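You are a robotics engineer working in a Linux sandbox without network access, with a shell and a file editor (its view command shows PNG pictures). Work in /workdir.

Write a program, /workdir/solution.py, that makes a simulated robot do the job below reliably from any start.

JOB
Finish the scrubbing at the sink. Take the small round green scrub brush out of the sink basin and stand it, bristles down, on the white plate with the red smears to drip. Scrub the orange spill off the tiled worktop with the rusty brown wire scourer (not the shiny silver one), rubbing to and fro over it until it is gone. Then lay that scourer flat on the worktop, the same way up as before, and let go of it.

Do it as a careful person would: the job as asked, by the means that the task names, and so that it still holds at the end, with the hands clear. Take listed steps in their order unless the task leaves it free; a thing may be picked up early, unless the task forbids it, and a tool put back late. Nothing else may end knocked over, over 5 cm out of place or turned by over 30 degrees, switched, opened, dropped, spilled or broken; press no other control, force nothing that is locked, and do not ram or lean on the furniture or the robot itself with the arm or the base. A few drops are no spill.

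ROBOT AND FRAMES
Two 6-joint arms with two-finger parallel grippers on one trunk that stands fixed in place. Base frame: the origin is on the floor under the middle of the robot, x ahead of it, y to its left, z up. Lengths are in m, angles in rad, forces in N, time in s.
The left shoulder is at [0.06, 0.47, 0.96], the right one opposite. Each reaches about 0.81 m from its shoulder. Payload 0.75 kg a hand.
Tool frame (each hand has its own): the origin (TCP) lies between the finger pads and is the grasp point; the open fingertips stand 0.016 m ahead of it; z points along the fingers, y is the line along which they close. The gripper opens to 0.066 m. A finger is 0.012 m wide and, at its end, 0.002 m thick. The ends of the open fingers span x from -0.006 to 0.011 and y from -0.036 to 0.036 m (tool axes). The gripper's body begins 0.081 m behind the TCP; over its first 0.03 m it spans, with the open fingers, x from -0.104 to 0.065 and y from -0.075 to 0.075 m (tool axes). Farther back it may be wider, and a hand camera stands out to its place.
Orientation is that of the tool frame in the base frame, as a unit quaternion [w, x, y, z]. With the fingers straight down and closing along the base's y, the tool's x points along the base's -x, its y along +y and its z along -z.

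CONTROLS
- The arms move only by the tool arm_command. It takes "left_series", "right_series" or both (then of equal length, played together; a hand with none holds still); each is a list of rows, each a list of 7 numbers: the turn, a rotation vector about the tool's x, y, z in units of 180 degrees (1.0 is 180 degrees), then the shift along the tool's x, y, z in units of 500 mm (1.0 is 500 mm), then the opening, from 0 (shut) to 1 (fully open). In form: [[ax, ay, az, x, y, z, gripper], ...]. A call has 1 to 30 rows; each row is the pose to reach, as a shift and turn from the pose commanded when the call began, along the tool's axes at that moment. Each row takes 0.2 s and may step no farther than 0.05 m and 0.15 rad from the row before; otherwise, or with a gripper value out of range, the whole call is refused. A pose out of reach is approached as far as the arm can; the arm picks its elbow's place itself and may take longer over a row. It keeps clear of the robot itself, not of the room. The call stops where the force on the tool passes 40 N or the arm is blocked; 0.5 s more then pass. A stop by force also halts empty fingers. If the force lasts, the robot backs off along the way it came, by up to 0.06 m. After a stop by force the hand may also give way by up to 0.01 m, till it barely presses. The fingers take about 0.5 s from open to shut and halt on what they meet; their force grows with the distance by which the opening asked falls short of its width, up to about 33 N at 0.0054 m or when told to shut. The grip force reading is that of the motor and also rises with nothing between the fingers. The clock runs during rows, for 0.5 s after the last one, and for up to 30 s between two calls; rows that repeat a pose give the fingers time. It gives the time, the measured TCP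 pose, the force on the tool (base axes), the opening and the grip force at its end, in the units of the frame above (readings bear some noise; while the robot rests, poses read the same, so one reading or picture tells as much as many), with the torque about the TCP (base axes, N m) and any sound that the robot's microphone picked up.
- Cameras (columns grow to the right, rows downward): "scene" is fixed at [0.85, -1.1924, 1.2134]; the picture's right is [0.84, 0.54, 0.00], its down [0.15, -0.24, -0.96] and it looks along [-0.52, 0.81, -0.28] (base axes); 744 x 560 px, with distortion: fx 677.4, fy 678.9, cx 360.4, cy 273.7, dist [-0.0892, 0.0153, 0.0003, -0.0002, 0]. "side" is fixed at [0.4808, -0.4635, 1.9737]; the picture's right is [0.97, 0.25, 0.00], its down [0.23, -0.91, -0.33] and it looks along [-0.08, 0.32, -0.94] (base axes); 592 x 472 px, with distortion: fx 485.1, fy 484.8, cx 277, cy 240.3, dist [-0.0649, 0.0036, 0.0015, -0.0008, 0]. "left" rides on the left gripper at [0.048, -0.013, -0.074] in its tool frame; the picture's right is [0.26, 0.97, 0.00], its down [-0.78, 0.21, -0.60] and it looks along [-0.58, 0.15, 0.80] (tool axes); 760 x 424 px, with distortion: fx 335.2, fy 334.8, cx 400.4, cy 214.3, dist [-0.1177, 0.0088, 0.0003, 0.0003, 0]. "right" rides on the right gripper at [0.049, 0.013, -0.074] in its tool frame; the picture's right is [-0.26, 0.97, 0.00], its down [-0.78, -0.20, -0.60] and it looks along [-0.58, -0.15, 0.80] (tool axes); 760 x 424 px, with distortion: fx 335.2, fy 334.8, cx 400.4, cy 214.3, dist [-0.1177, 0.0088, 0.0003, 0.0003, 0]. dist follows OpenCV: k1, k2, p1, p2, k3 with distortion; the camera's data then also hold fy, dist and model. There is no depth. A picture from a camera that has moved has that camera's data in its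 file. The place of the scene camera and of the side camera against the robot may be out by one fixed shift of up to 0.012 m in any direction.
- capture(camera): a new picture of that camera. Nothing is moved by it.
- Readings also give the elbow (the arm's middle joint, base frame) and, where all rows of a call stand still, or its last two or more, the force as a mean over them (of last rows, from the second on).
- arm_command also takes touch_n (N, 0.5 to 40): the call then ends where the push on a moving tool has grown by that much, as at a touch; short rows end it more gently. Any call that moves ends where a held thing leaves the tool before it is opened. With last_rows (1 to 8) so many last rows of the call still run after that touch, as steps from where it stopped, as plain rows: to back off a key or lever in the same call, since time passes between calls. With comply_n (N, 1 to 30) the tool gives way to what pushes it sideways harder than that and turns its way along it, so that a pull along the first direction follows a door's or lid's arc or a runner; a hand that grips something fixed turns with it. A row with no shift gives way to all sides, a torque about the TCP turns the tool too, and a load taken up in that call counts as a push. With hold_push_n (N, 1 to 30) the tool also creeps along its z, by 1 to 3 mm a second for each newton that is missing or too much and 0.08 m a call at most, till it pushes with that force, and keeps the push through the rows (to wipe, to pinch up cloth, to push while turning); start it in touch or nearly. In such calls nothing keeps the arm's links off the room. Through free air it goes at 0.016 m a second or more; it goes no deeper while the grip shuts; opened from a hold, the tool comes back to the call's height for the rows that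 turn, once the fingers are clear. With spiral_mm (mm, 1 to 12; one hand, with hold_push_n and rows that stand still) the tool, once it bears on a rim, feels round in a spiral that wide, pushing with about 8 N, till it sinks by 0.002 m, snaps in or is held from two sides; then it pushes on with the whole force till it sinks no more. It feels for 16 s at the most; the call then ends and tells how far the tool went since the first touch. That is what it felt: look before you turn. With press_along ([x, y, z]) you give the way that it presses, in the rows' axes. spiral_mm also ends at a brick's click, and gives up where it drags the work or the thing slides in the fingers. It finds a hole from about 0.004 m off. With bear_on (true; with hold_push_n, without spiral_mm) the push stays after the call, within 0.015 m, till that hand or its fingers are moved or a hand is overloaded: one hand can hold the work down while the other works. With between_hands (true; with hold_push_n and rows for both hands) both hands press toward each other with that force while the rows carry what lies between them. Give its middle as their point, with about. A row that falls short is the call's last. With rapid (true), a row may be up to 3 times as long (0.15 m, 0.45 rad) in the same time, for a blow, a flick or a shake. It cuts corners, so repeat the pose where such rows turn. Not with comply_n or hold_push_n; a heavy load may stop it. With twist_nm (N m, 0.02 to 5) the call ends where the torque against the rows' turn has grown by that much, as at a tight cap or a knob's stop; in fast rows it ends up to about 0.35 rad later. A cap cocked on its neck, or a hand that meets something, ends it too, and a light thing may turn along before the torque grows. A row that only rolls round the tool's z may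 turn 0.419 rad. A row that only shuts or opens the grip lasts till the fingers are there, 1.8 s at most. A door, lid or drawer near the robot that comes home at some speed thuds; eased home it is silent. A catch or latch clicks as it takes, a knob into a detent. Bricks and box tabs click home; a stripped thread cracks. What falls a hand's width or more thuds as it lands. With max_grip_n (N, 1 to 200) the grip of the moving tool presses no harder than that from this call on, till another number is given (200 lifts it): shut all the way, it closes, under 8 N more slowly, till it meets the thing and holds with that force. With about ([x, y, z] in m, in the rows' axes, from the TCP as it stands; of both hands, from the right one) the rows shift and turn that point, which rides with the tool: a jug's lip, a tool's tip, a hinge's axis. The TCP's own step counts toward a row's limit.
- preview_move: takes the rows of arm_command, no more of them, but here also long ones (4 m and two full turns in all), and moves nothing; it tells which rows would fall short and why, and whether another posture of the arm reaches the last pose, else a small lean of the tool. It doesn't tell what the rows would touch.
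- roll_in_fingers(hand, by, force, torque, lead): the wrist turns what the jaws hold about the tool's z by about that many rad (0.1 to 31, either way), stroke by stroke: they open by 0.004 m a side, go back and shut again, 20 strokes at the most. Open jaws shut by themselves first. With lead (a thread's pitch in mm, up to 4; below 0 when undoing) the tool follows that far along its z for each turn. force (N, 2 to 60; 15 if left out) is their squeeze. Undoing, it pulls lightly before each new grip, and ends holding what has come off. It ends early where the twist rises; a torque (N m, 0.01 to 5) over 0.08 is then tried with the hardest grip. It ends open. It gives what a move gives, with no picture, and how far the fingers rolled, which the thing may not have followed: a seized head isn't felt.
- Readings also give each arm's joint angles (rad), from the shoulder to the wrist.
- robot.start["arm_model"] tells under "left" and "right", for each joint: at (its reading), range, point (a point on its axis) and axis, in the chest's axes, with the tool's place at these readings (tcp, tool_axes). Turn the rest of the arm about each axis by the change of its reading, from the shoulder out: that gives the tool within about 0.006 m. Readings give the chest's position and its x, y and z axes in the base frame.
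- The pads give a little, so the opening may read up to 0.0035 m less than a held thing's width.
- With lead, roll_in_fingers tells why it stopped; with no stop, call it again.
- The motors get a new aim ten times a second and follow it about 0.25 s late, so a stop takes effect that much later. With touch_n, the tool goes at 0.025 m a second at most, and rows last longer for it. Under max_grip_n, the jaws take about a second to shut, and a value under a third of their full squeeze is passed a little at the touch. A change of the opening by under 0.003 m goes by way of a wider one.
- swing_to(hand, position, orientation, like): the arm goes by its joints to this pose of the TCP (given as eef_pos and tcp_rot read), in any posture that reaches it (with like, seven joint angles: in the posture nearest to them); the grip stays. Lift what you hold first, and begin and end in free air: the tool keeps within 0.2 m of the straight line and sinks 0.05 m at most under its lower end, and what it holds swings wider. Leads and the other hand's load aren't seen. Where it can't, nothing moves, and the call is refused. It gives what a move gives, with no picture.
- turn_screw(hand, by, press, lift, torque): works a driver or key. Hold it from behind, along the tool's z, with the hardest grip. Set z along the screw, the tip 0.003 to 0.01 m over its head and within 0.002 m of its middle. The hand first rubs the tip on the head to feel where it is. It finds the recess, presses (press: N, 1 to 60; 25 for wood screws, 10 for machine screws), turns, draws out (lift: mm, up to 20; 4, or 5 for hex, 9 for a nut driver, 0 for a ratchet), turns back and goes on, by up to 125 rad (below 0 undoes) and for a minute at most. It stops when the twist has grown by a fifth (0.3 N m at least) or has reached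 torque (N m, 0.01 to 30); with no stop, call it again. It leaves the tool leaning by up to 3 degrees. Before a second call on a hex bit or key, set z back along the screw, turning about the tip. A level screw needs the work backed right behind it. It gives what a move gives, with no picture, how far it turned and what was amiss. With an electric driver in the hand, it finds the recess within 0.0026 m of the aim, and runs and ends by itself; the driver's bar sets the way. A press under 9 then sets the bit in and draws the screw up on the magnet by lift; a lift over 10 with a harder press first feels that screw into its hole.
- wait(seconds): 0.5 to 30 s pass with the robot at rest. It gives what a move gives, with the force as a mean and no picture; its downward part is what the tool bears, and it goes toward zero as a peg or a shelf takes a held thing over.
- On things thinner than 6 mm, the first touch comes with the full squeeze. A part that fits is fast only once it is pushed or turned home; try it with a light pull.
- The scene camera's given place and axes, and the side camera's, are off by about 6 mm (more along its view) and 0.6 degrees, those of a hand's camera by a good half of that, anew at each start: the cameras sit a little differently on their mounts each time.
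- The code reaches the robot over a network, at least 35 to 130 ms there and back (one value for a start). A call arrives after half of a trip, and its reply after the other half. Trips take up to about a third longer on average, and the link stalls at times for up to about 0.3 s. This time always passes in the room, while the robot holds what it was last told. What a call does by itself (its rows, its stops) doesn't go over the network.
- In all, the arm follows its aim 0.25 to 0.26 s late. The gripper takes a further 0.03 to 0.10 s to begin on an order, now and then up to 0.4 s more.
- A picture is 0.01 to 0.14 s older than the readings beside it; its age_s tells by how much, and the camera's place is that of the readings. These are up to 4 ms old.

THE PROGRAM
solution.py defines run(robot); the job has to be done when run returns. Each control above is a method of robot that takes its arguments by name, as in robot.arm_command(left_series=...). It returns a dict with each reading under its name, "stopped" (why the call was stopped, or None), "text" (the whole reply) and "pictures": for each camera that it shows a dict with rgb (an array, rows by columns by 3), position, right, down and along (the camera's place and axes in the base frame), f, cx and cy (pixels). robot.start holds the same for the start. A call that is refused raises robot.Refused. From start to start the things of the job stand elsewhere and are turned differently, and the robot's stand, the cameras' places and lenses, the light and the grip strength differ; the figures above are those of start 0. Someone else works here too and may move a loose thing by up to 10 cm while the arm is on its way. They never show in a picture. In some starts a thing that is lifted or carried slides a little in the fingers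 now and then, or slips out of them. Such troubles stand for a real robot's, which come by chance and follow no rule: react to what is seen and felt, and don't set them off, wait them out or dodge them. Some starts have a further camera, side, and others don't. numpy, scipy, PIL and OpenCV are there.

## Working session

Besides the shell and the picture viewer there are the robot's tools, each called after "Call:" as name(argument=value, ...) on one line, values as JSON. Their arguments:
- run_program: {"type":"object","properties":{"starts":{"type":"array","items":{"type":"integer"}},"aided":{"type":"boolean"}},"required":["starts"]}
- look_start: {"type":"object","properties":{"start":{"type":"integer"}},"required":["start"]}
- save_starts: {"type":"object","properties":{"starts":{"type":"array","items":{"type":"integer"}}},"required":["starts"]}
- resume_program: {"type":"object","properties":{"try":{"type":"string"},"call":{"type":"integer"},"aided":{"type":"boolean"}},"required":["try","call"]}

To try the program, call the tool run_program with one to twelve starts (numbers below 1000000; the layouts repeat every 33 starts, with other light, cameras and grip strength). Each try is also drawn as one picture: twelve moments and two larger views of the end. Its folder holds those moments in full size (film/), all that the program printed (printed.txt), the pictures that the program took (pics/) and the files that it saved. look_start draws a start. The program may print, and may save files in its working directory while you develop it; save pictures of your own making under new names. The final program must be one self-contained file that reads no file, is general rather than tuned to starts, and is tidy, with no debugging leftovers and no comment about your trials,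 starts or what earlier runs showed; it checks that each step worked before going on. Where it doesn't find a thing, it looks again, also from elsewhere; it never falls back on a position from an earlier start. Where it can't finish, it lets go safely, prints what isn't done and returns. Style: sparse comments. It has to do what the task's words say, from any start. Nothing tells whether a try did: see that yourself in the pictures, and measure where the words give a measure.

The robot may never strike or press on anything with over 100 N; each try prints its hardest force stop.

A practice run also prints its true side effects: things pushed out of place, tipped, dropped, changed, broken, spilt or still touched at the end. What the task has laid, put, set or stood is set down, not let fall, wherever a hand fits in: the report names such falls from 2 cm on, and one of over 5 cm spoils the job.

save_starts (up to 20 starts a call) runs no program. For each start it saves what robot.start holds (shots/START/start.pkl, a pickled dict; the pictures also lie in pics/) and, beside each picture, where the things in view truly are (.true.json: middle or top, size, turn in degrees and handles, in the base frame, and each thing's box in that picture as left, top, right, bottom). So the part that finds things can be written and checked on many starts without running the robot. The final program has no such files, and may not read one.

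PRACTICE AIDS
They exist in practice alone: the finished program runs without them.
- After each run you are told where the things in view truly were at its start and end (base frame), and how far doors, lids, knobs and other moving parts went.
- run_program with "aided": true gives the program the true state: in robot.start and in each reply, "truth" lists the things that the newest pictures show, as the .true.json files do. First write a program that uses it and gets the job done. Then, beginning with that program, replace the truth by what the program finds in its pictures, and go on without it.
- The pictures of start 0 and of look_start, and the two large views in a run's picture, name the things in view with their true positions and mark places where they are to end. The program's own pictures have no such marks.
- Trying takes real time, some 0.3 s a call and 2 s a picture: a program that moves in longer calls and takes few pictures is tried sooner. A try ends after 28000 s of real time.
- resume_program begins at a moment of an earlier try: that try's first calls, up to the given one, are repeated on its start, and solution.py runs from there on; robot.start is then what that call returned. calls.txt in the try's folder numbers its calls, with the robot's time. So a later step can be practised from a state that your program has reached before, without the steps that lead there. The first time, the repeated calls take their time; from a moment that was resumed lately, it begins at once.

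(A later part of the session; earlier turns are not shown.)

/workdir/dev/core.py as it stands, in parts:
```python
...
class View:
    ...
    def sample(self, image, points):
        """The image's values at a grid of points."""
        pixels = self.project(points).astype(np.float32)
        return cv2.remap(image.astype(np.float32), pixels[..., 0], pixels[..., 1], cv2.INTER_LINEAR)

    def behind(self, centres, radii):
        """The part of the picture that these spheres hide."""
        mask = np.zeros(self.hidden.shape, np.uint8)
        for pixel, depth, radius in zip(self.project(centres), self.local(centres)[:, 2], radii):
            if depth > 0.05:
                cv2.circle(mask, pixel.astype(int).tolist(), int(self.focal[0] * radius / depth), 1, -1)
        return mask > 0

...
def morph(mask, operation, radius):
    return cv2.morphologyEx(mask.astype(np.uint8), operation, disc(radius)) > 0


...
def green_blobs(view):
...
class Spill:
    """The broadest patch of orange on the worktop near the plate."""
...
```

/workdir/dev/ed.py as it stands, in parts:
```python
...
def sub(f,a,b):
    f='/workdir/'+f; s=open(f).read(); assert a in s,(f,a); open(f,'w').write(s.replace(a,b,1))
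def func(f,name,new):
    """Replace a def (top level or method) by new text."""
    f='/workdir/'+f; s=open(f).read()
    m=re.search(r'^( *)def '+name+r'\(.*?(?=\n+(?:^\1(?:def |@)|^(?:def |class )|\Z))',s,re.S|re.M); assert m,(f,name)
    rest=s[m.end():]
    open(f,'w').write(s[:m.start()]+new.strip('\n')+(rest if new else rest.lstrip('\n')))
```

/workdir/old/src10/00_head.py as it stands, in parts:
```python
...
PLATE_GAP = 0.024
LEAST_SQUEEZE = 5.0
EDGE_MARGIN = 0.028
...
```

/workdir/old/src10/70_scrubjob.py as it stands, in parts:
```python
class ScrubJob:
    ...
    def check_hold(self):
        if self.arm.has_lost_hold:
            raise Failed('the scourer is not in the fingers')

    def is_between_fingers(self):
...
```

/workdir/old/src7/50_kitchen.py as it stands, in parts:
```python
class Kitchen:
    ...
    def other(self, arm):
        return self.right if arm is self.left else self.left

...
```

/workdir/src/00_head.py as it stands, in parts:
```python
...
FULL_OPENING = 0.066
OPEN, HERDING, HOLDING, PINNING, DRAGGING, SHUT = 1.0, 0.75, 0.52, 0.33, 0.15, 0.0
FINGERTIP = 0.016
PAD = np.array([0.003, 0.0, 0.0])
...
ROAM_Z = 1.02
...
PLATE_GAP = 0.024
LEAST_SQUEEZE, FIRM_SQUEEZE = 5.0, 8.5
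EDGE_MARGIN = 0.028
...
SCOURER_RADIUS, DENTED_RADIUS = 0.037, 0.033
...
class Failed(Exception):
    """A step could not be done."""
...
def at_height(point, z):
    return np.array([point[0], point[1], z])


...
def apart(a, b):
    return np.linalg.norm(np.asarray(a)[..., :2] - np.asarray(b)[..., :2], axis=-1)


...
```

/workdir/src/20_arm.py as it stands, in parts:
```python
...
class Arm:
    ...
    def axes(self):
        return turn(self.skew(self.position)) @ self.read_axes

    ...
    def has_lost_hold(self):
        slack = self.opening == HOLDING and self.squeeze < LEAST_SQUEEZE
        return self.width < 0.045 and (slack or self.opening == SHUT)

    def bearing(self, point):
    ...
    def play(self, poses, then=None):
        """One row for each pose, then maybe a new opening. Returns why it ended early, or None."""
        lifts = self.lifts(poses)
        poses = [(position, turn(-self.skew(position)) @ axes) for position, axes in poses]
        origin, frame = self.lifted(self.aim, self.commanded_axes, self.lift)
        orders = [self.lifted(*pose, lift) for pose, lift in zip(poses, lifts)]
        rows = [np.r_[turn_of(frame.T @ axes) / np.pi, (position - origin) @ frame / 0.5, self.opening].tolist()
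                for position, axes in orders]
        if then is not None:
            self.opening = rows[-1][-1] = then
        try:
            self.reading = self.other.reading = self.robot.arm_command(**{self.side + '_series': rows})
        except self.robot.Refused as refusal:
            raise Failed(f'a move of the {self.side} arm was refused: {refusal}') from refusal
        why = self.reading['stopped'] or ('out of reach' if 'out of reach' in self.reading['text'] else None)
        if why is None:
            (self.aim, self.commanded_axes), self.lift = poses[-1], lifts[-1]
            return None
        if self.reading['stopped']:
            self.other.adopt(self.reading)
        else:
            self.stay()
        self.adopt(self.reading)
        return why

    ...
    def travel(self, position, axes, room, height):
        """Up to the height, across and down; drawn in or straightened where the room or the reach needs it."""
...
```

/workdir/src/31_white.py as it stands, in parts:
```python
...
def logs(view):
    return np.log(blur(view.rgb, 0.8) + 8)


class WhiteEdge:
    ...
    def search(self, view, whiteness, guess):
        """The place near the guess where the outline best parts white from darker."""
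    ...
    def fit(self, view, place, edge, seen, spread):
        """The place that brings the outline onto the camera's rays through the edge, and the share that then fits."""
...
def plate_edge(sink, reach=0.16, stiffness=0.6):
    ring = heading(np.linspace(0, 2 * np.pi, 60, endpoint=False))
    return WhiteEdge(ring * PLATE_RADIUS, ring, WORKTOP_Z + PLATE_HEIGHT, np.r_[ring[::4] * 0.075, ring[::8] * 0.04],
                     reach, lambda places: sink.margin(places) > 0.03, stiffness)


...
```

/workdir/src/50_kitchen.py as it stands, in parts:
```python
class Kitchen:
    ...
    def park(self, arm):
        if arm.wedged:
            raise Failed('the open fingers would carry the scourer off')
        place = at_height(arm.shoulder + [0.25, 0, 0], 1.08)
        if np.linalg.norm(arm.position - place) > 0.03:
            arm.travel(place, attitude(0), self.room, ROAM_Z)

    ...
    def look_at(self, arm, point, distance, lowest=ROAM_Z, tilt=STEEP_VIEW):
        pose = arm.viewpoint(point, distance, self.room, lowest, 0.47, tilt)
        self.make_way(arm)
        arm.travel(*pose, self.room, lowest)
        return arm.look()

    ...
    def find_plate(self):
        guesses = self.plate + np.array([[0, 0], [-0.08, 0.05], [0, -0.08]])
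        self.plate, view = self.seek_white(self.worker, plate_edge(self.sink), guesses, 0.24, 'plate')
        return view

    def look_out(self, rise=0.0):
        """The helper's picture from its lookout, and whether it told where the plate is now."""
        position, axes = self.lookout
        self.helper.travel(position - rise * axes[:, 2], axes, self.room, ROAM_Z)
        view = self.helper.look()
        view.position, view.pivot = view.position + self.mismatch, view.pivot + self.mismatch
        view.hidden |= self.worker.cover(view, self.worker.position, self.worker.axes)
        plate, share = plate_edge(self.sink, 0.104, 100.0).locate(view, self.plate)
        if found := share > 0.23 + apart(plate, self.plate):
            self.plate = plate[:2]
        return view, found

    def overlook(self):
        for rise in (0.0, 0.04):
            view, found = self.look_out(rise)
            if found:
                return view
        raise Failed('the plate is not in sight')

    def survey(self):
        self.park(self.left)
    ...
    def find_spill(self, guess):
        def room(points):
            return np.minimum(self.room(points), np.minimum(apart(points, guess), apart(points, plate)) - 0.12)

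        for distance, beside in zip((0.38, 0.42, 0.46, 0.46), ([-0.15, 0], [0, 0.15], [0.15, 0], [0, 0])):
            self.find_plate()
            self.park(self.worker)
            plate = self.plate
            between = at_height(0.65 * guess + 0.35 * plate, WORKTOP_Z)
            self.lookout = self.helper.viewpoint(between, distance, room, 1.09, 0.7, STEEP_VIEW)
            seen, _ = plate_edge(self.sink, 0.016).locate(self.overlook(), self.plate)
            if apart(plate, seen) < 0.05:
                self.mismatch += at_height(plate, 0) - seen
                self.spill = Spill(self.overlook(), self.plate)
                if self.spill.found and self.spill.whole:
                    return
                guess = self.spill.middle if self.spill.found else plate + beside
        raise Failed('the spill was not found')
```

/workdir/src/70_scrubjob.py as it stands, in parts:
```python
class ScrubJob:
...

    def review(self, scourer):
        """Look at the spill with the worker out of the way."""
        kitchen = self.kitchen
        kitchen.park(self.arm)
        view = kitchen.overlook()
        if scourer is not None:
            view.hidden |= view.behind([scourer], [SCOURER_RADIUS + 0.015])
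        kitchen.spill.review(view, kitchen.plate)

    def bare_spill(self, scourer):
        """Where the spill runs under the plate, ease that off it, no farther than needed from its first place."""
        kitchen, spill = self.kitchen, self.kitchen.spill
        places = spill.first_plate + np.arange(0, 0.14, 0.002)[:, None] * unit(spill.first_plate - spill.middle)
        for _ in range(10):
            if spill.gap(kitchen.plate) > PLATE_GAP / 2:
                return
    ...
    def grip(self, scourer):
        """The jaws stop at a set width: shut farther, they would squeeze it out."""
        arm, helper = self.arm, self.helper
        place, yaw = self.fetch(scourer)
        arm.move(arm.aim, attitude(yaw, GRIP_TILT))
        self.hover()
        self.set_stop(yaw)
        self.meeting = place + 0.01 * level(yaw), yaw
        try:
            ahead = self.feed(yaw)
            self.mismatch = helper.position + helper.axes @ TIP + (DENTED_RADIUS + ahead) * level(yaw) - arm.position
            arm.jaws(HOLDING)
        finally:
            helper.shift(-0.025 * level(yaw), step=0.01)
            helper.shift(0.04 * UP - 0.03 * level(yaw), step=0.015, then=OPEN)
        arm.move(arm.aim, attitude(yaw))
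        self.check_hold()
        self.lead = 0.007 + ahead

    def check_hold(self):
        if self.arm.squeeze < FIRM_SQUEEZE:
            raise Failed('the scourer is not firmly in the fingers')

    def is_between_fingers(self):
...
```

```bash
cd /workdir/dev; cat > p.py <<'EOF'
from ed import *
H='src/00_head.py'; A='src/20_arm.py'; W='src/31_white.py'; K='src/50_kitchen.py'; S='src/70_scrubjob.py'; B='src/60_brushjob.py'
sub(H,"1.0, 0.75, 0.52, 0.33, 0.15, 0.0\n","1.0, 0.75, 0.36, 0.33, 0.15, 0.0\nGRIP_FORCE = {HOLDING: 14, SHUT: 200}\nLEAST_WIDTH = {HOLDING: 0.026, SHUT: 0.045}\n")
sub(H,"LEAST_SQUEEZE, FIRM_SQUEEZE = 5.0, 8.5","LEAST_SQUEEZE = 5.0")
sub(A,"""        slack = self.opening == HOLDING and self.squeeze < LEAST_SQUEEZE
        return self.width < 0.045 and (slack or self.opening == SHUT)
""","""        return self.width < LEAST_WIDTH.get(self.opening, 0)
""")
sub(A,"""        try:
            self.reading = self.other.reading = self.robot.arm_command(**{self.side + '_series': rows})
""","""        limit = {'max_grip_n': GRIP_FORCE[then]} if then in GRIP_FORCE else {}
        try:
            self.reading = self.other.reading = self.robot.arm_command(**{self.side + '_series': rows}, **limit)
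""")
sub(S,"""        if self.arm.squeeze < FIRM_SQUEEZE:
            raise Failed('the scourer is not firmly in the fingers')
""","""        if self.arm.has_lost_hold:
            raise Failed('the scourer is not in the fingers')
""")
sub(S,'''"""The jaws stop at a set width: shut farther, they would squeeze it out."""''','''"""The jaws press lightly: shut hard, they would squeeze it out."""''')
func(W,'locate','''
    def refine(self, view, whiteness, place):
        offsets, share = np.linspace(-0.024, 0.024, 49), 0.0
        for spread in (0.02, 0.01, 0.005):
            points = self.points + place
            profile = view.sample(whiteness, points[:, None] + self.normals[:, None] * offsets[:, None])
            profile[profile < 2] = np.nan
            drop = np.nan_to_num(profile[:, :-4] - profile[:, 4:])
            pick = np.argmax(np.sqrt(np.maximum(drop, 0)) * np.exp(-0.5 * (offsets[2:-2] / spread) ** 2), axis=1)
            seen = drop[np.arange(len(pick)), pick] > 0.06
            if seen.sum() < 8:
                return place, 0.0
            place, share = self.fit(view, place, points + self.normals * offsets[2:-2][pick, None], seen, 0.6 * spread)
        return place, share

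    def locate(self, view, guess):
        """Its place (x, y, seeming rise) and the share of its outline that was seen there."""
        whiteness = logs(view).min(-1)
        whiteness[morph(view.hidden, cv2.MORPH_DILATE, 4)] = np.nan
        for blob in green_blobs(view):
            whiteness[morph(blob, cv2.MORPH_DILATE, min(0.3 * np.sqrt(blob.sum()), 25))] = np.nan
        places = self.search(view, whiteness, guess), at_height(guess, 0)
        return max((self.refine(view, whiteness, place) for place in places), key=lambda found: found[1])
''')
func(K,'overlook','''
    def overlook(self):
        """The picture from the lookout; where that doesn't tell the plate's place, the worker looks for it."""
        view, found = self.look_out()
        if not found and self.worker.opening == OPEN:
            self.find_plate()
        return view
''')
sub(K,"""    def look_out(self, rise=0.0):""","""    def look_out(self):""")
sub(K,"""        position, axes = self.lookout
        self.helper.travel(position - rise * axes[:, 2], axes, self.room, ROAM_Z)
""","""        self.helper.travel(*self.lookout, self.room, ROAM_Z)
""")
sub(K,"""                self.mismatch += at_height(plate, 0) - seen
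                self.spill = Spill(self.overlook(), self.plate)
""","""                self.mismatch += at_height(plate, 0) - seen
                self.plate = plate
                self.spill = Spill(self.look_out()[0], plate)
""")
sub(K,"""            seen, _ = plate_edge(self.sink, 0.016).locate(self.overlook(), self.plate)
            if apart(plate, seen) < 0.05:
""","""            seen, share = plate_edge(self.sink, 0.04).locate(self.look_out()[0], self.plate)
            if share > 0.25 and apart(plate, seen) < 0.05:
""")
func(S,'review','''
    def review(self, scourer):
        """Look at the spill with the worker out of the way, then from its side at what the scourer hides."""
        kitchen, spill = self.kitchen, self.kitchen.spill

        def unseen_in(view):
            if scourer is not None:
                view.hidden |= view.behind([scourer], [SCOURER_RADIUS + 0.015])
            return ~spill.review(view, kitchen.plate) & spill.dirty

        kitchen.park(self.arm)
        unseen = unseen_in(kitchen.overlook())
        if not spill.gone and unseen.sum() > spill.dirty.sum() / 2:
            unseen_in(kitchen.look_at(self.arm, spill.points[unseen].mean(0), 0.26))
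''')
EOF
python3 p.py; cd ..; dev/build.sh dev/dbg.py; python3 dev/flake.py; cd dev; L=../runs/081_start134/log.txt; python3 v.py 2 1 $(python3 pn.py 081_start134 $(grep -A8 "plan_aside" $L | grep -o "^#[0-9]* pic" | tr -dc '0-9\n' | head -3) 660 657)
```

```text
undefined {}
unused []
long []
```

View /workdir/dev/m1.jpg

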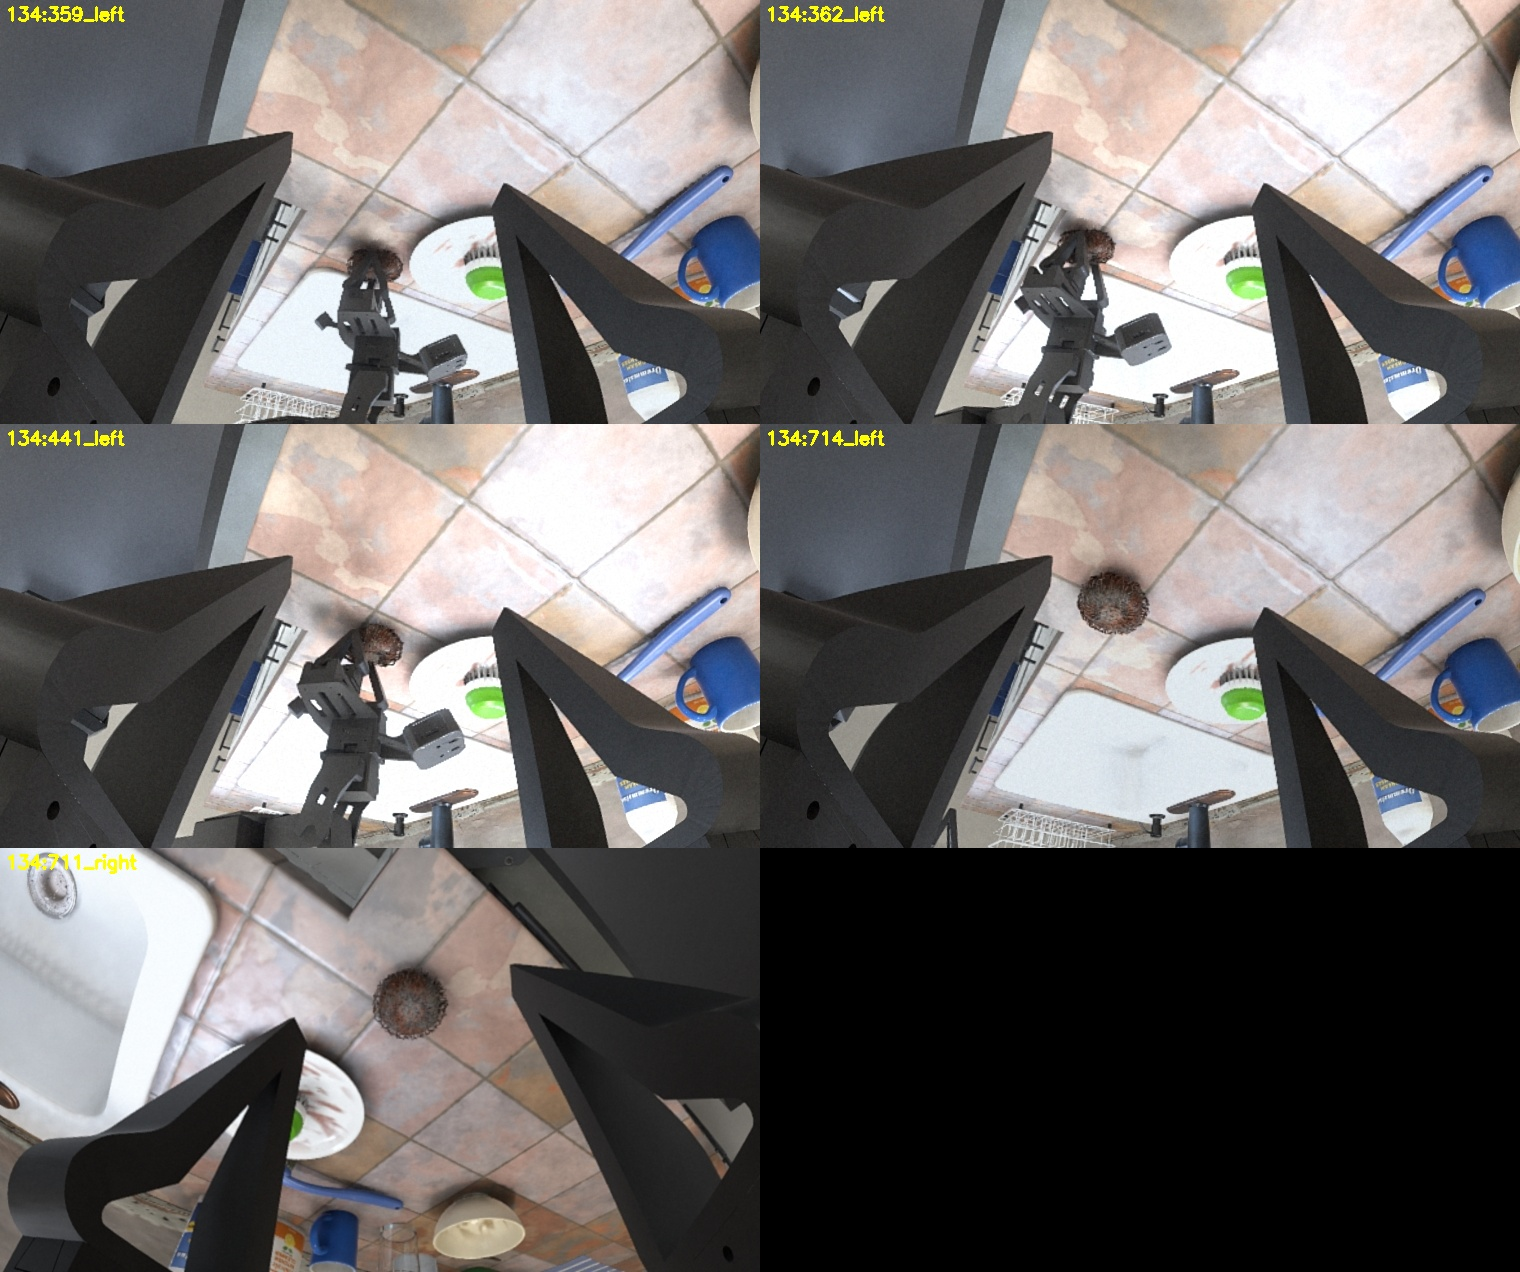

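Call:
run_program(starts=[153,134,163,158,156,152,171,172,173,174,175,176], aided=true)

```text
start 153: the program ran to its end; ended at 296 s after 183 calls; force stops 0; side effects: none; picture: runs/084_start153/film.png
truly, at the start (base frame, m): palm scrub brush middle [0.621, -0.42, 0.723], turned -122.0 degrees; side plate middle [0.55, -0.08, 0.913], turned -90.0 degrees; worn rusty scourer middle [0.29, 0.026, 0.92], turned 86.0 degrees; tiled worktop top [0.62, 0.57, 0.903], turned -90.0 degrees; top drawer middle [0.552, 0.12, 0.767], slid to 0.0 (shut 0.0, open 0.64); dish brush middle [0.685, 0.075, 0.923], turned -86.0 degrees; cereal bowl middle [0.6, 0.3, 0.937], turned -90.0 degrees
truly, at the end (base frame, m): palm scrub brush middle [0.576, -0.072, 0.936], turned -158.0 degrees; side plate middle [0.575, -0.075, 0.913], turned -93.0 degrees; worn rusty scourer middle [0.337, 0.02, 0.92]; tiled worktop top [0.62, 0.57, 0.903], turned -90.0 degrees; rubber sink stopper middle [0.37, 0.55, 0.917], turned -90.0 degrees; sponge middle [0.4, 0.75, 0.919], turned -90.0 degrees; cereal bowl middle [0.6, 0.3, 0.937], turned -90.0 degrees
truly, parts that move: top drawer slides from 0 (shut) to 640 (open) mm: 0 at the start, 0 to 0 on the way, 0 at the end; cream cleanser flip lid turns from 0 (shut) to 150 (open) degrees: -0 at the start, -0 to -0 on the way, -0 at the end; tap spout turns from 0 (shut) to 55 (open) degrees: 0 at the start, 0 to 0 on the way, 0 at the end; temperature knob turns from 0 (shut) to 80 (open) degrees: -0 at the start, -0 to -0 on the way, -0 at the end; tap lever turns from 0 (shut) to 28 (open) degrees: 0 at the start, 0 to 0 on the way, 0 at the end; soap pump slides from 0 (shut) to 13 (open) mm: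 -0 at the start, -0 to -0 on the way, -0 at the end; left sink cupboard door turns from 0 (shut) to 88 (open) degrees: 0 at the start, 0 to 0 on the way, 0 at the end; second drawer slides from 0 (shut) to 640 (open) mm: 0 at the start, 0 to 0 on the way, 0 at the end
real 731 s; failures: []

start 134: the program ran to its end; ended at 306 s after 182 calls; force stops 1, the hardest at 40 N; side effects: none; picture: runs/084_start134/film.png
truly, at the start (base frame, m): palm scrub brush middle [0.7, -0.432, 0.723], turned 153.0 degrees; side plate middle [0.55, -0.08, 0.913], turned -90.0 degrees; worn rusty scourer middle [0.373, 0.2, 0.92], turned -106.0 degrees; tiled worktop top [0.62, 0.57, 0.903], turned -90.0 degrees; cereal bowl middle [0.6, 0.3, 0.937], turned -90.0 degrees; top drawer middle [0.552, 0.12, 0.767], slid to 0.0 (shut 0.0, open 0.64); dish brush middle [0.685, 0.075, 0.923], turned -86.0 degrees
truly, at the end (base frame, m): palm scrub brush middle [0.576, -0.074, 0.936], turned -150.0 degrees; side plate middle [0.572, -0.072, 0.913], turned -85.0 degrees; worn rusty scourer middle [0.355, -0.002, 0.92]; tiled worktop top [0.62, 0.57, 0.903], turned -90.0 degrees; rubber sink stopper middle [0.37, 0.55, 0.917], turned -90.0 degrees; sponge middle [0.4, 0.75, 0.919], turned -90.0 degrees; cereal bowl middle [0.6, 0.3, 0.937], turned -90.0 degrees
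truly, parts that move: top drawer slides from 0 (shut) to 640 (open) mm: 0 at the start, 0 to 0 on the way, 0 at the end; cream cleanser flip lid turns from 0 (shut) to 150 (open) degrees: -0 at the start, -0 to -0 on the way, -0 at the end; tap spout turns from 0 (shut) to 55 (open) degrees: 0 at the start, 0 to 0 on the way, 0 at the end; temperature knob turns from 0 (shut) to 80 (open) degrees: -0 at the start, -0 to -0 on the way, -0 at the end; tap lever turns from 0 (shut) to 28 (open) degrees: 0 at the start, 0 to 0 on the way, 0 at the end; dispenser neck turns from 0 (shut) to 60 (open) degrees: 0 at the start, 0 to 0 on the way, 0 at the end; soap pump slides from 0 (shut) to 13 (open) mm: -0 at the start, -0 to -0 on the way, -0 at the end; second drawer slides from 0 (shut) to 640 (open) mm: 0 at the start, 0 to 0 on the way, 0 at the end
real 777 s; failures: []

start 163: the program ran to its end; ended at 285 s after 182 calls; force stops 1, the hardest at 40 N; side effects: none; picture: runs/084_start163/film.png
truly, at the start (base frame, m): palm scrub brush middle [0.671, -0.392, 0.723], turned -51.0 degrees; side plate middle [0.55, -0.08, 0.913], turned -90.0 degrees; worn rusty scourer middle [0.371, 0.042, 0.92], turned -73.0 degrees; tiled worktop top [0.62, 0.57, 0.903], turned -90.0 degrees; top drawer middle [0.552, 0.12, 0.767], slid to 0.0 (shut 0.0, open 0.64); dish brush middle [0.685, 0.075, 0.923], turned -86.0 degrees; cereal bowl middle [0.6, 0.3, 0.937], turned -90.0 degrees
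truly, at the end (base frame, m): palm scrub brush middle [0.576, -0.067, 0.936], turned 12.0 degrees; side plate middle [0.575, -0.073, 0.913], turned -89.0 degrees; worn rusty scourer middle [0.377, -0.002, 0.921]; tiled worktop top [0.62, 0.57, 0.903], turned -90.0 degrees; rubber sink stopper middle [0.37, 0.55, 0.917], turned -90.0 degrees; sponge middle [0.4, 0.75, 0.919], turned -90.0 degrees; cereal bowl middle [0.6, 0.3, 0.937], turned -90.0 degrees
truly, parts that move: top drawer slides from 0 (shut) to 640 (open) mm: 0 at the start, 0 to 0 on the way, 0 at the end; cream cleanser flip lid turns from 0 (shut) to 150 (open) degrees: -0 at the start, -0 to -0 on the way, -0 at the end; tap spout turns from 0 (shut) to 55 (open) degrees: 0 at the start, 0 to 0 on the way, 0 at the end; temperature knob turns from 0 (shut) to 80 (open) degrees: -0 at the start, -0 to -0 on the way, -0 at the end; tap lever turns from 0 (shut) to 28 (open) degrees: 0 at the start, 0 to 0 on the way, 0 at the end; left sink cupboard door turns from 0 (shut) to 88 (open) degrees: 0 at the start, 0 to 0 on the way, 0 at the end; spray bottle trigger turns from 0 (shut) to 20 (open) degrees: -0 at the start, -0 to -0 on the way, -0 at the end
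real 752 s; failures: []

start 158: the program ran to its end; ended at 336 s after 204 calls; force stops 0; side effects: none; picture: runs/084_start158/film.png
truly, at the start (base frame, m): palm scrub brush middle [0.553, -0.177, 0.723], turned 10.0 degrees; side plate middle [0.55, 0.22, 0.913], turned -90.0 degrees; worn rusty scourer middle [0.294, 0.34, 0.92], turned 63.0 degrees
truly, at the end (base frame, m): palm scrub brush middle [0.572, 0.217, 0.936], turned -27.0 degrees; side plate middle [0.574, 0.221, 0.913], turned -94.0 degrees; worn rusty scourer middle [0.397, 0.16, 0.92]; cereal bowl middle [0.6, 0.6, 0.937], turned -90.0 degrees; top drawer middle [0.552, 0.42, 0.767], slid to 0.0 (shut 0.0, open 0.64); rubber sink stopper middle [0.37, 0.85, 0.917], turned -90.0 degrees; dish brush middle [0.685, 0.375, 0.923], turned -86.0 degrees
truly, parts that move: top drawer slides from 0 (shut) to 640 (open) mm: 0 at the start, 0 to 0 on the way, 0 at the end; cream cleanser flip lid turns from 0 (shut) to 150 (open) degrees: -0 at the start, -0 to -0 on the way, -0 at the end; tap spout turns from 0 (shut) to 55 (open) degrees: 0 at the start, 0 to 0 on the way, 0 at the end; temperature knob turns from 0 (shut) to 80 (open) degrees: -0 at the start, -0 to -0 on the way, -0 at the end; tap lever turns from 0 (shut) to 28 (open) degrees: 0 at the start, 0 to 0 on the way, 0 at the end; dispenser neck turns from 0 (shut) to 60 (open) degrees: 0 at the start, 0 to 0 on the way, 0 at the end; soap pump slides from 0 (shut) to 13 (open) mm: -0 at the start, -0 to -0 on the way, -0 at the end; spray bottle trigger turns from 0 (shut) to 20 (open) degrees: -0 at the start, -0 to -0 on the way, -0 at the end
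real 811 s; failures: []

start 156: the program ran to its end; ended at 306 s after 189 calls; force stops 0; side effects: none; picture: runs/084_start156/film.png
truly, at the start (base frame, m): palm scrub brush middle [0.716, -0.213, 0.723], turned -179.0 degrees; side plate middle [0.55, 0.12, 0.913], turned -90.0 degrees; worn rusty scourer middle [0.342, 0.352, 0.92], turned 76.0 degrees; tiled worktop top [0.62, 0.77, 0.903], turned -90.0 degrees; dish brush middle [0.685, 0.275, 0.923], turned -86.0 degrees; top drawer middle [0.552, 0.32, 0.767], slid to 0.0 (shut 0.0, open 0.64); cereal bowl middle [0.6, 0.5, 0.937], turned -90.0 degrees
truly, at the end (base frame, m): palm scrub brush middle [0.597, 0.138, 0.936], turned 162.0 degrees; side plate middle [0.593, 0.125, 0.913], turned -104.0 degrees; worn rusty scourer middle [0.316, 0.177, 0.921]; cereal bowl middle [0.6, 0.5, 0.937], turned -90.0 degrees; rubber sink stopper middle [0.37, 0.75, 0.917], turned -90.0 degrees; top drawer middle [0.552, 0.32, 0.767], slid to 0.0 (shut 0.0, open 0.64)
truly, parts that move: top drawer slides from 0 (shut) to 640 (open) mm: 0 at the start, 0 to 0 on the way, 0 at the end; cream cleanser flip lid turns from 0 (shut) to 150 (open) degrees: -0 at the start, -0 to -0 on the way, -0 at the end; tap spout turns from 0 (shut) to 55 (open) degrees: 0 at the start, 0 to 0 on the way, 0 at the end; temperature knob turns from 0 (shut) to 80 (open) degrees: -0 at the start, -0 to -0 on the way, -0 at the end; tap lever turns from 0 (shut) to 28 (open) degrees: 0 at the start, 0 to 0 on the way, 0 at the end; soap pump slides from 0 (shut) to 13 (open) mm: -0 at the start, -0 to -0 on the way, -0 at the end; second drawer slides from 0 (shut) to 640 (open) mm: 0 at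 the start, 0 to 0 on the way, 0 at the end; spray bottle trigger turns from 0 (shut) to 20 (open) degrees: -0 at the start, -0 to -0 on the way, -0 at the end
real 736 s; failures: []

start 152: the program ran to its end; ended at 310 s after 191 calls; force stops 0; side effects: none; picture: runs/084_start152/film.png
truly, at the start (base frame, m): palm scrub brush middle [0.629, -0.222, 0.723], turned -52.0 degrees; side plate middle [0.55, 0.12, 0.913], turned -90.0 degrees; worn rusty scourer middle [0.314, 0.232, 0.92], turned -61.0 degrees; dish brush middle [0.685, 0.275, 0.923], turned -86.0 degrees; top drawer middle [0.552, 0.32, 0.767], slid to 0.0 (shut 0.0, open 0.64); cereal bowl middle [0.6, 0.5, 0.937], turned -90.0 degrees; dish rack middle [0.68, -0.975, 0.966], turned 0.0 degrees
truly, at the end (base frame, m): palm scrub brush middle [0.572, 0.112, 0.936], turned 117.0 degrees; side plate middle [0.576, 0.118, 0.913], turned -95.0 degrees; worn rusty scourer middle [0.404, 0.276, 0.921]; cereal bowl middle [0.6, 0.5, 0.937], turned -90.0 degrees; rubber sink stopper middle [0.37, 0.75, 0.917], turned -90.0 degrees; top drawer middle [0.552, 0.32, 0.767], slid to 0.0 (shut 0.0, open 0.64)
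truly, parts that move: top drawer slides from 0 (shut) to 640 (open) mm: 0 at the start, 0 to 0 on the way, 0 at the end; cream cleanser flip lid turns from 0 (shut) to 150 (open) degrees: -0 at the start, -0 to -0 on the way, -0 at the end; tap spout turns from 0 (shut) to 55 (open) degrees: 0 at the start, 0 to 0 on the way, 0 at the end; temperature knob turns from 0 (shut) to 80 (open) degrees: -0 at the start, -0 to -0 on the way, -0 at the end; tap lever turns from 0 (shut) to 28 (open) degrees: 0 at the start, 0 to 0 on the way, 0 at the end; left sink cupboard door turns from 0 (shut) to 88 (open) degrees: 0 at the start, 0 to 0 on the way, 0 at the end; second drawer slides from 0 (shut) to 640 (open) mm: 0 at the start, 0 to 0 on the way, 0 at the end; spray bottle trigger turns from 0 (shut) to 20 (open) degrees: -0 at the start, -0 to -0 on the way, -0 at the end
real 770 s; failures: []

start 171: the program ran to its end; ended at 393 s after 273 calls; force stops 3, the hardest at 40 N; side effects: none; picture: runs/084_start171/film.png
truly, at the start (base frame, m): palm scrub brush middle [0.692, -0.435, 0.723], turned -114.0 degrees; side plate middle [0.55, -0.08, 0.913], turned -90.0 degrees; worn rusty scourer middle [0.397, 0.172, 0.92], turned -112.0 degrees; tiled worktop top [0.62, 0.57, 0.903], turned -90.0 degrees; top drawer middle [0.552, 0.12, 0.767], slid to 0.0 (shut 0.0, open 0.64); cereal bowl middle [0.6, 0.3, 0.937], turned -90.0 degrees; dish brush middle [0.685, 0.075, 0.923], turned -86.0 degrees
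truly, at the end (base frame, m): palm scrub brush middle [0.558, -0.066, 0.936], turned -132.0 degrees; side plate middle [0.566, -0.075, 0.913], turned -88.0 degrees; worn rusty scourer middle [0.349, -0.009, 0.92]; rubber sink stopper middle [0.37, 0.55, 0.917], turned -90.0 degrees; sponge middle [0.4, 0.75, 0.919], turned -90.0 degrees; cereal bowl middle [0.6, 0.3, 0.937], turned -90.0 degrees
truly, parts that move: top drawer slides from 0 (shut) to 640 (open) mm: 0 at the start, 0 to 0 on the way, 0 at the end; cream cleanser flip lid turns from 0 (shut) to 150 (open) degrees: -0 at the start, -0 to -0 on the way, -0 at the end; tap spout turns from 0 (shut) to 55 (open) degrees: 0 at the start, 0 to 0 on the way, 0 at the end; temperature knob turns from 0 (shut) to 80 (open) degrees: -0 at the start, -0 to -0 on the way, -0 at the end; tap lever turns from 0 (shut) to 28 (open) degrees: 0 at the start, 0 to 0 on the way, 0 at the end; dispenser neck turns from 0 (shut) to 60 (open) degrees: 0 at the start, 0 to 0 on the way, 0 at the end; soap pump slides from 0 (shut) to 13 (open) mm: -0 at the start, -0 to -0 on the way, -0 at the end; spray bottle trigger turns from 0 (shut) to 20 (open) degrees: -0 at the start, -0 to -0 on the way, -0 at the end
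Trying again: the scourer did not come between the fingers.
real 995 s; failures: ['the scourer did not come between the fingers']

start 172: the program ran to its end; ended at 298 s after 184 calls; force stops 0; side effects: none; picture: runs/084_start172/film.png
truly, at the start (base frame, m): palm scrub brush middle [0.605, -0.372, 0.723], turned -90.0 degrees; side plate middle [0.55, -0.08, 0.913], turned -90.0 degrees; worn rusty scourer middle [0.437, 0.12, 0.92], turned 115.0 degrees; tiled worktop top [0.62, 0.57, 0.903], turned -90.0 degrees; top drawer middle [0.552, 0.12, 0.767], slid to 0.0 (shut 0.0, open 0.64); cereal bowl middle [0.6, 0.3, 0.937], turned -90.0 degrees; dish brush middle [0.685, 0.075, 0.923], turned -86.0 degrees
truly, at the end (base frame, m): palm scrub brush middle [0.582, -0.064, 0.936], turned -136.0 degrees; side plate middle [0.579, -0.068, 0.913], turned -88.0 degrees; worn rusty scourer middle [0.368, 0.003, 0.921]; tiled worktop top [0.62, 0.57, 0.903], turned -90.0 degrees; rubber sink stopper middle [0.37, 0.55, 0.917], turned -90.0 degrees; sponge middle [0.4, 0.75, 0.919], turned -90.0 degrees; cereal bowl middle [0.6, 0.3, 0.937], turned -90.0 degrees
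truly, parts that move: top drawer slides from 0 (shut) to 640 (open) mm: 0 at the start, 0 to 0 on the way, 0 at the end; cream cleanser flip lid turns from 0 (shut) to 150 (open) degrees: -0 at the start, -0 to -0 on the way, -0 at the end; tap spout turns from 0 (shut) to 55 (open) degrees: 0 at the start, 0 to 0 on the way, 0 at the end; temperature knob turns from 0 (shut) to 80 (open) degrees: -0 at the start, -0 to -0 on the way, -0 at the end; tap lever turns from 0 (shut) to 28 (open) degrees: 0 at the start, 0 to 0 on the way, 0 at the end; left sink cupboard door turns from 0 (shut) to 88 (open) degrees: 0 at the start, 0 to 0 on the way, 0 at the end; second drawer slides from 0 (shut) to 640 (open) mm: 0 at the start, 0 to 0 on the way, 0 at the end; spray bottle trigger turns from 0 (shut) to 20 (open) degrees: -0 at the start, -0 to -0 on the way, -0 at the end
real 800 s; failures: []

start 173: the program ran to its end; ended at 310 s after 202 calls; force stops 0; side effects: none; picture: runs/084_start173/film.png
truly, at the start (base frame, m): palm scrub brush middle [0.63, -0.262, 0.723], turned -42.0 degrees; side plate middle [0.55, 0.12, 0.913], turned -90.0 degrees; worn rusty scourer middle [0.325, 0.275, 0.92], turned 93.0 degrees; dish brush middle [0.685, 0.275, 0.923], turned -86.0 degrees
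truly, at the end (base frame, m): palm scrub brush middle [0.574, 0.117, 0.936], turned -26.0 degrees; side plate middle [0.575, 0.121, 0.913], turned -91.0 degrees; worn rusty scourer middle [0.331, 0.18, 0.92]; cereal bowl middle [0.6, 0.5, 0.937], turned -90.0 degrees; rubber sink stopper middle [0.37, 0.75, 0.917], turned -90.0 degrees; top drawer middle [0.552, 0.32, 0.767], slid to 0.0 (shut 0.0, open 0.64)
truly, parts that move: top drawer slides from 0 (shut) to 640 (open) mm: 0 at the start, 0 to 0 on the way, 0 at the end; cream cleanser flip lid turns from 0 (shut) to 150 (open) degrees: -0 at the start, -0 to -0 on the way, -0 at the end; tap spout turns from 0 (shut) to 55 (open) degrees: 0 at the start, 0 to 0 on the way, 0 at the end; temperature knob turns from 0 (shut) to 80 (open) degrees: -0 at the start, -0 to -0 on the way, -0 at the end; tap lever turns from 0 (shut) to 28 (open) degrees: 0 at the start, 0 to 0 on the way, 0 at the end; second drawer slides from 0 (shut) to 640 (open) mm: 0 at the start, 0 to 0 on the way, 0 at the end; spray bottle trigger turns from 0 (shut) to 20 (open) degrees: -0 at the start, -0 to -0 on the way, -0 at the end
real 793 s; failures: []

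start 174: the program ran to its end; ended at 318 s after 197 calls; force stops 0; side effects: none; picture: runs/084_start174/film.png
truly, at the start (base frame, m): palm scrub brush middle [0.501, -0.174, 0.723], turned 27.0 degrees; side plate middle [0.55, 0.12, 0.913], turned -90.0 degrees; worn rusty scourer middle [0.382, 0.295, 0.92], turned 27.0 degrees; dish brush middle [0.685, 0.275, 0.923], turned -86.0 degrees; top drawer middle [0.552, 0.32, 0.767], slid to 0.0 (shut 0.0, open 0.64)
truly, at the end (base frame, m): palm scrub brush middle [0.567, 0.111, 0.936], turned -17.0 degrees; side plate middle [0.576, 0.118, 0.913], turned -95.0 degrees; worn rusty scourer middle [0.345, 0.163, 0.92]; cereal bowl middle [0.6, 0.5, 0.937], turned -90.0 degrees; rubber sink stopper middle [0.37, 0.75, 0.917], turned -90.0 degrees; top drawer middle [0.552, 0.32, 0.767], slid to 0.0 (shut 0.0, open 0.64)
truly, parts that move: top drawer slides from 0 (shut) to 640 (open) mm: 0 at the start, 0 to 0 on the way, 0 at the end; cream cleanser flip lid turns from 0 (shut) to 150 (open) degrees: -0 at the start, -0 to -0 on the way, -0 at the end; tap spout turns from 0 (shut) to 55 (open) degrees: 0 at the start, 0 to 0 on the way, 0 at the end; temperature knob turns from 0 (shut) to 80 (open) degrees: -0 at the start, -0 to -0 on the way, -0 at the end; tap lever turns from 0 (shut) to 28 (open) degrees: 0 at the start, 0 to 0 on the way, 0 at the end; second drawer slides from 0 (shut) to 640 (open) mm: 0 at the start, 0 to 0 on the way, 0 at the end; spray bottle trigger turns from 0 (shut) to 20 (open) degrees: -0 at the start, -0 to -0 on the way, -0 at the end
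real 786 s; failures: []

start 175: the program ran to its end; ended at 301 s after 182 calls; force stops 0; side effects: none; picture: runs/084_start175/film.png
truly, at the start (base frame, m): palm scrub brush middle [0.538, -0.183, 0.723], turned -173.0 degrees; side plate middle [0.55, 0.17, 0.913], turned -90.0 degrees; worn rusty scourer middle [0.447, 0.414, 0.92], turned 7.0 degrees; cereal bowl middle [0.6, 0.55, 0.937], turned -90.0 degrees; dish brush middle [0.685, 0.325, 0.923], turned -86.0 degrees; top drawer middle [0.552, 0.37, 0.767], slid to 0.0 (shut 0.0, open 0.64)
truly, at the end (base frame, m): palm scrub brush middle [0.585, 0.167, 0.936], turned 137.0 degrees; side plate middle [0.583, 0.17, 0.913], turned -100.0 degrees; worn rusty scourer middle [0.325, 0.195, 0.921]; cereal bowl middle [0.6, 0.55, 0.937], turned -90.0 degrees; rubber sink stopper middle [0.37, 0.8, 0.917], turned -90.0 degrees; top drawer middle [0.552, 0.37, 0.767], slid to 0.0 (shut 0.0, open 0.64); dish brush middle [0.685, 0.325, 0.923], turned -86.0 degrees
truly, parts that move: top drawer slides from 0 (shut) to 640 (open) mm: 0 at the start, 0 to 0 on the way, 0 at the end; cream cleanser flip lid turns from 0 (shut) to 150 (open) degrees: -0 at the start, -0 to -0 on the way, -0 at the end; tap spout turns from 0 (shut) to 55 (open) degrees: 0 at the start, 0 to 0 on the way, 0 at the end; temperature knob turns from 0 (shut) to 80 (open) degrees: -0 at the start, -0 to -0 on the way, -0 at the end; second drawer slides from 0 (shut) to 640 (open) mm: 0 at the start, 0 to 0 on the way, 0 at the end; spray bottle trigger turns from 0 (shut) to 20 (open) degrees: -0 at the start, -0 to -0 on the way, -0 at the end
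real 717 s; failures: []

start 176: the program ran to its end; ended at 393 s after 253 calls; force stops 0; side effects: none; picture: runs/084_start176/film.png
truly, at the start (base frame, m): palm scrub brush middle [0.643, -0.409, 0.723], turned 136.0 degrees; side plate middle [0.55, -0.08, 0.913], turned -90.0 degrees; worn rusty scourer middle [0.355, 0.196, 0.92], turned -148.0 degrees; tiled worktop top [0.62, 0.57, 0.903], turned -90.0 degrees; cereal bowl middle [0.6, 0.3, 0.937], turned -90.0 degrees; top drawer middle [0.552, 0.12, 0.767], slid to 0.0 (shut 0.0, open 0.64); dish brush middle [0.685, 0.075, 0.923], turned -86.0 degrees
truly, at the end (base frame, m): palm scrub brush middle [0.574, -0.074, 0.936], turned -164.0 degrees; side plate middle [0.578, -0.077, 0.913], turned -85.0 degrees; worn rusty scourer middle [0.333, 0.017, 0.921]; rubber sink stopper middle [0.37, 0.55, 0.917], turned -90.0 degrees; sponge middle [0.4, 0.75, 0.919], turned -90.0 degrees; cereal bowl middle [0.6, 0.3, 0.937], turned -90.0 degrees
truly, parts that move: top drawer slides from 0 (shut) to 640 (open) mm: 0 at the start, 0 to 0 on the way, 0 at the end; cream cleanser flip lid turns from 0 (shut) to 150 (open) degrees: -0 at the start, -0 to -0 on the way, -0 at the end; tap spout turns from 0 (shut) to 55 (open) degrees: 0 at the start, 0 to 0 on the way, 0 at the end; temperature knob turns from 0 (shut) to 80 (open) degrees: -0 at the start, -0 to -0 on the way, -0 at the end; tap lever turns from 0 (shut) to 28 (open) degrees: 0 at the start, 0 to 0 on the way, 0 at the end; dispenser neck turns from 0 (shut) to 60 (open) degrees: 0 at the start, 0 to 0 on the way, 0 at the end; soap pump slides from 0 (shut) to 13 (open) mm: -0 at the start, -0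 to -0 on the way, -0 at the end; second drawer slides from 0 (shut) to 640 (open) mm: 0 at the start, 0 to 0 on the way, 0 at the end
Trying again: the scourer is not in the fingers.
real 967 s; failures: ['the scourer is not in the fingers']
```

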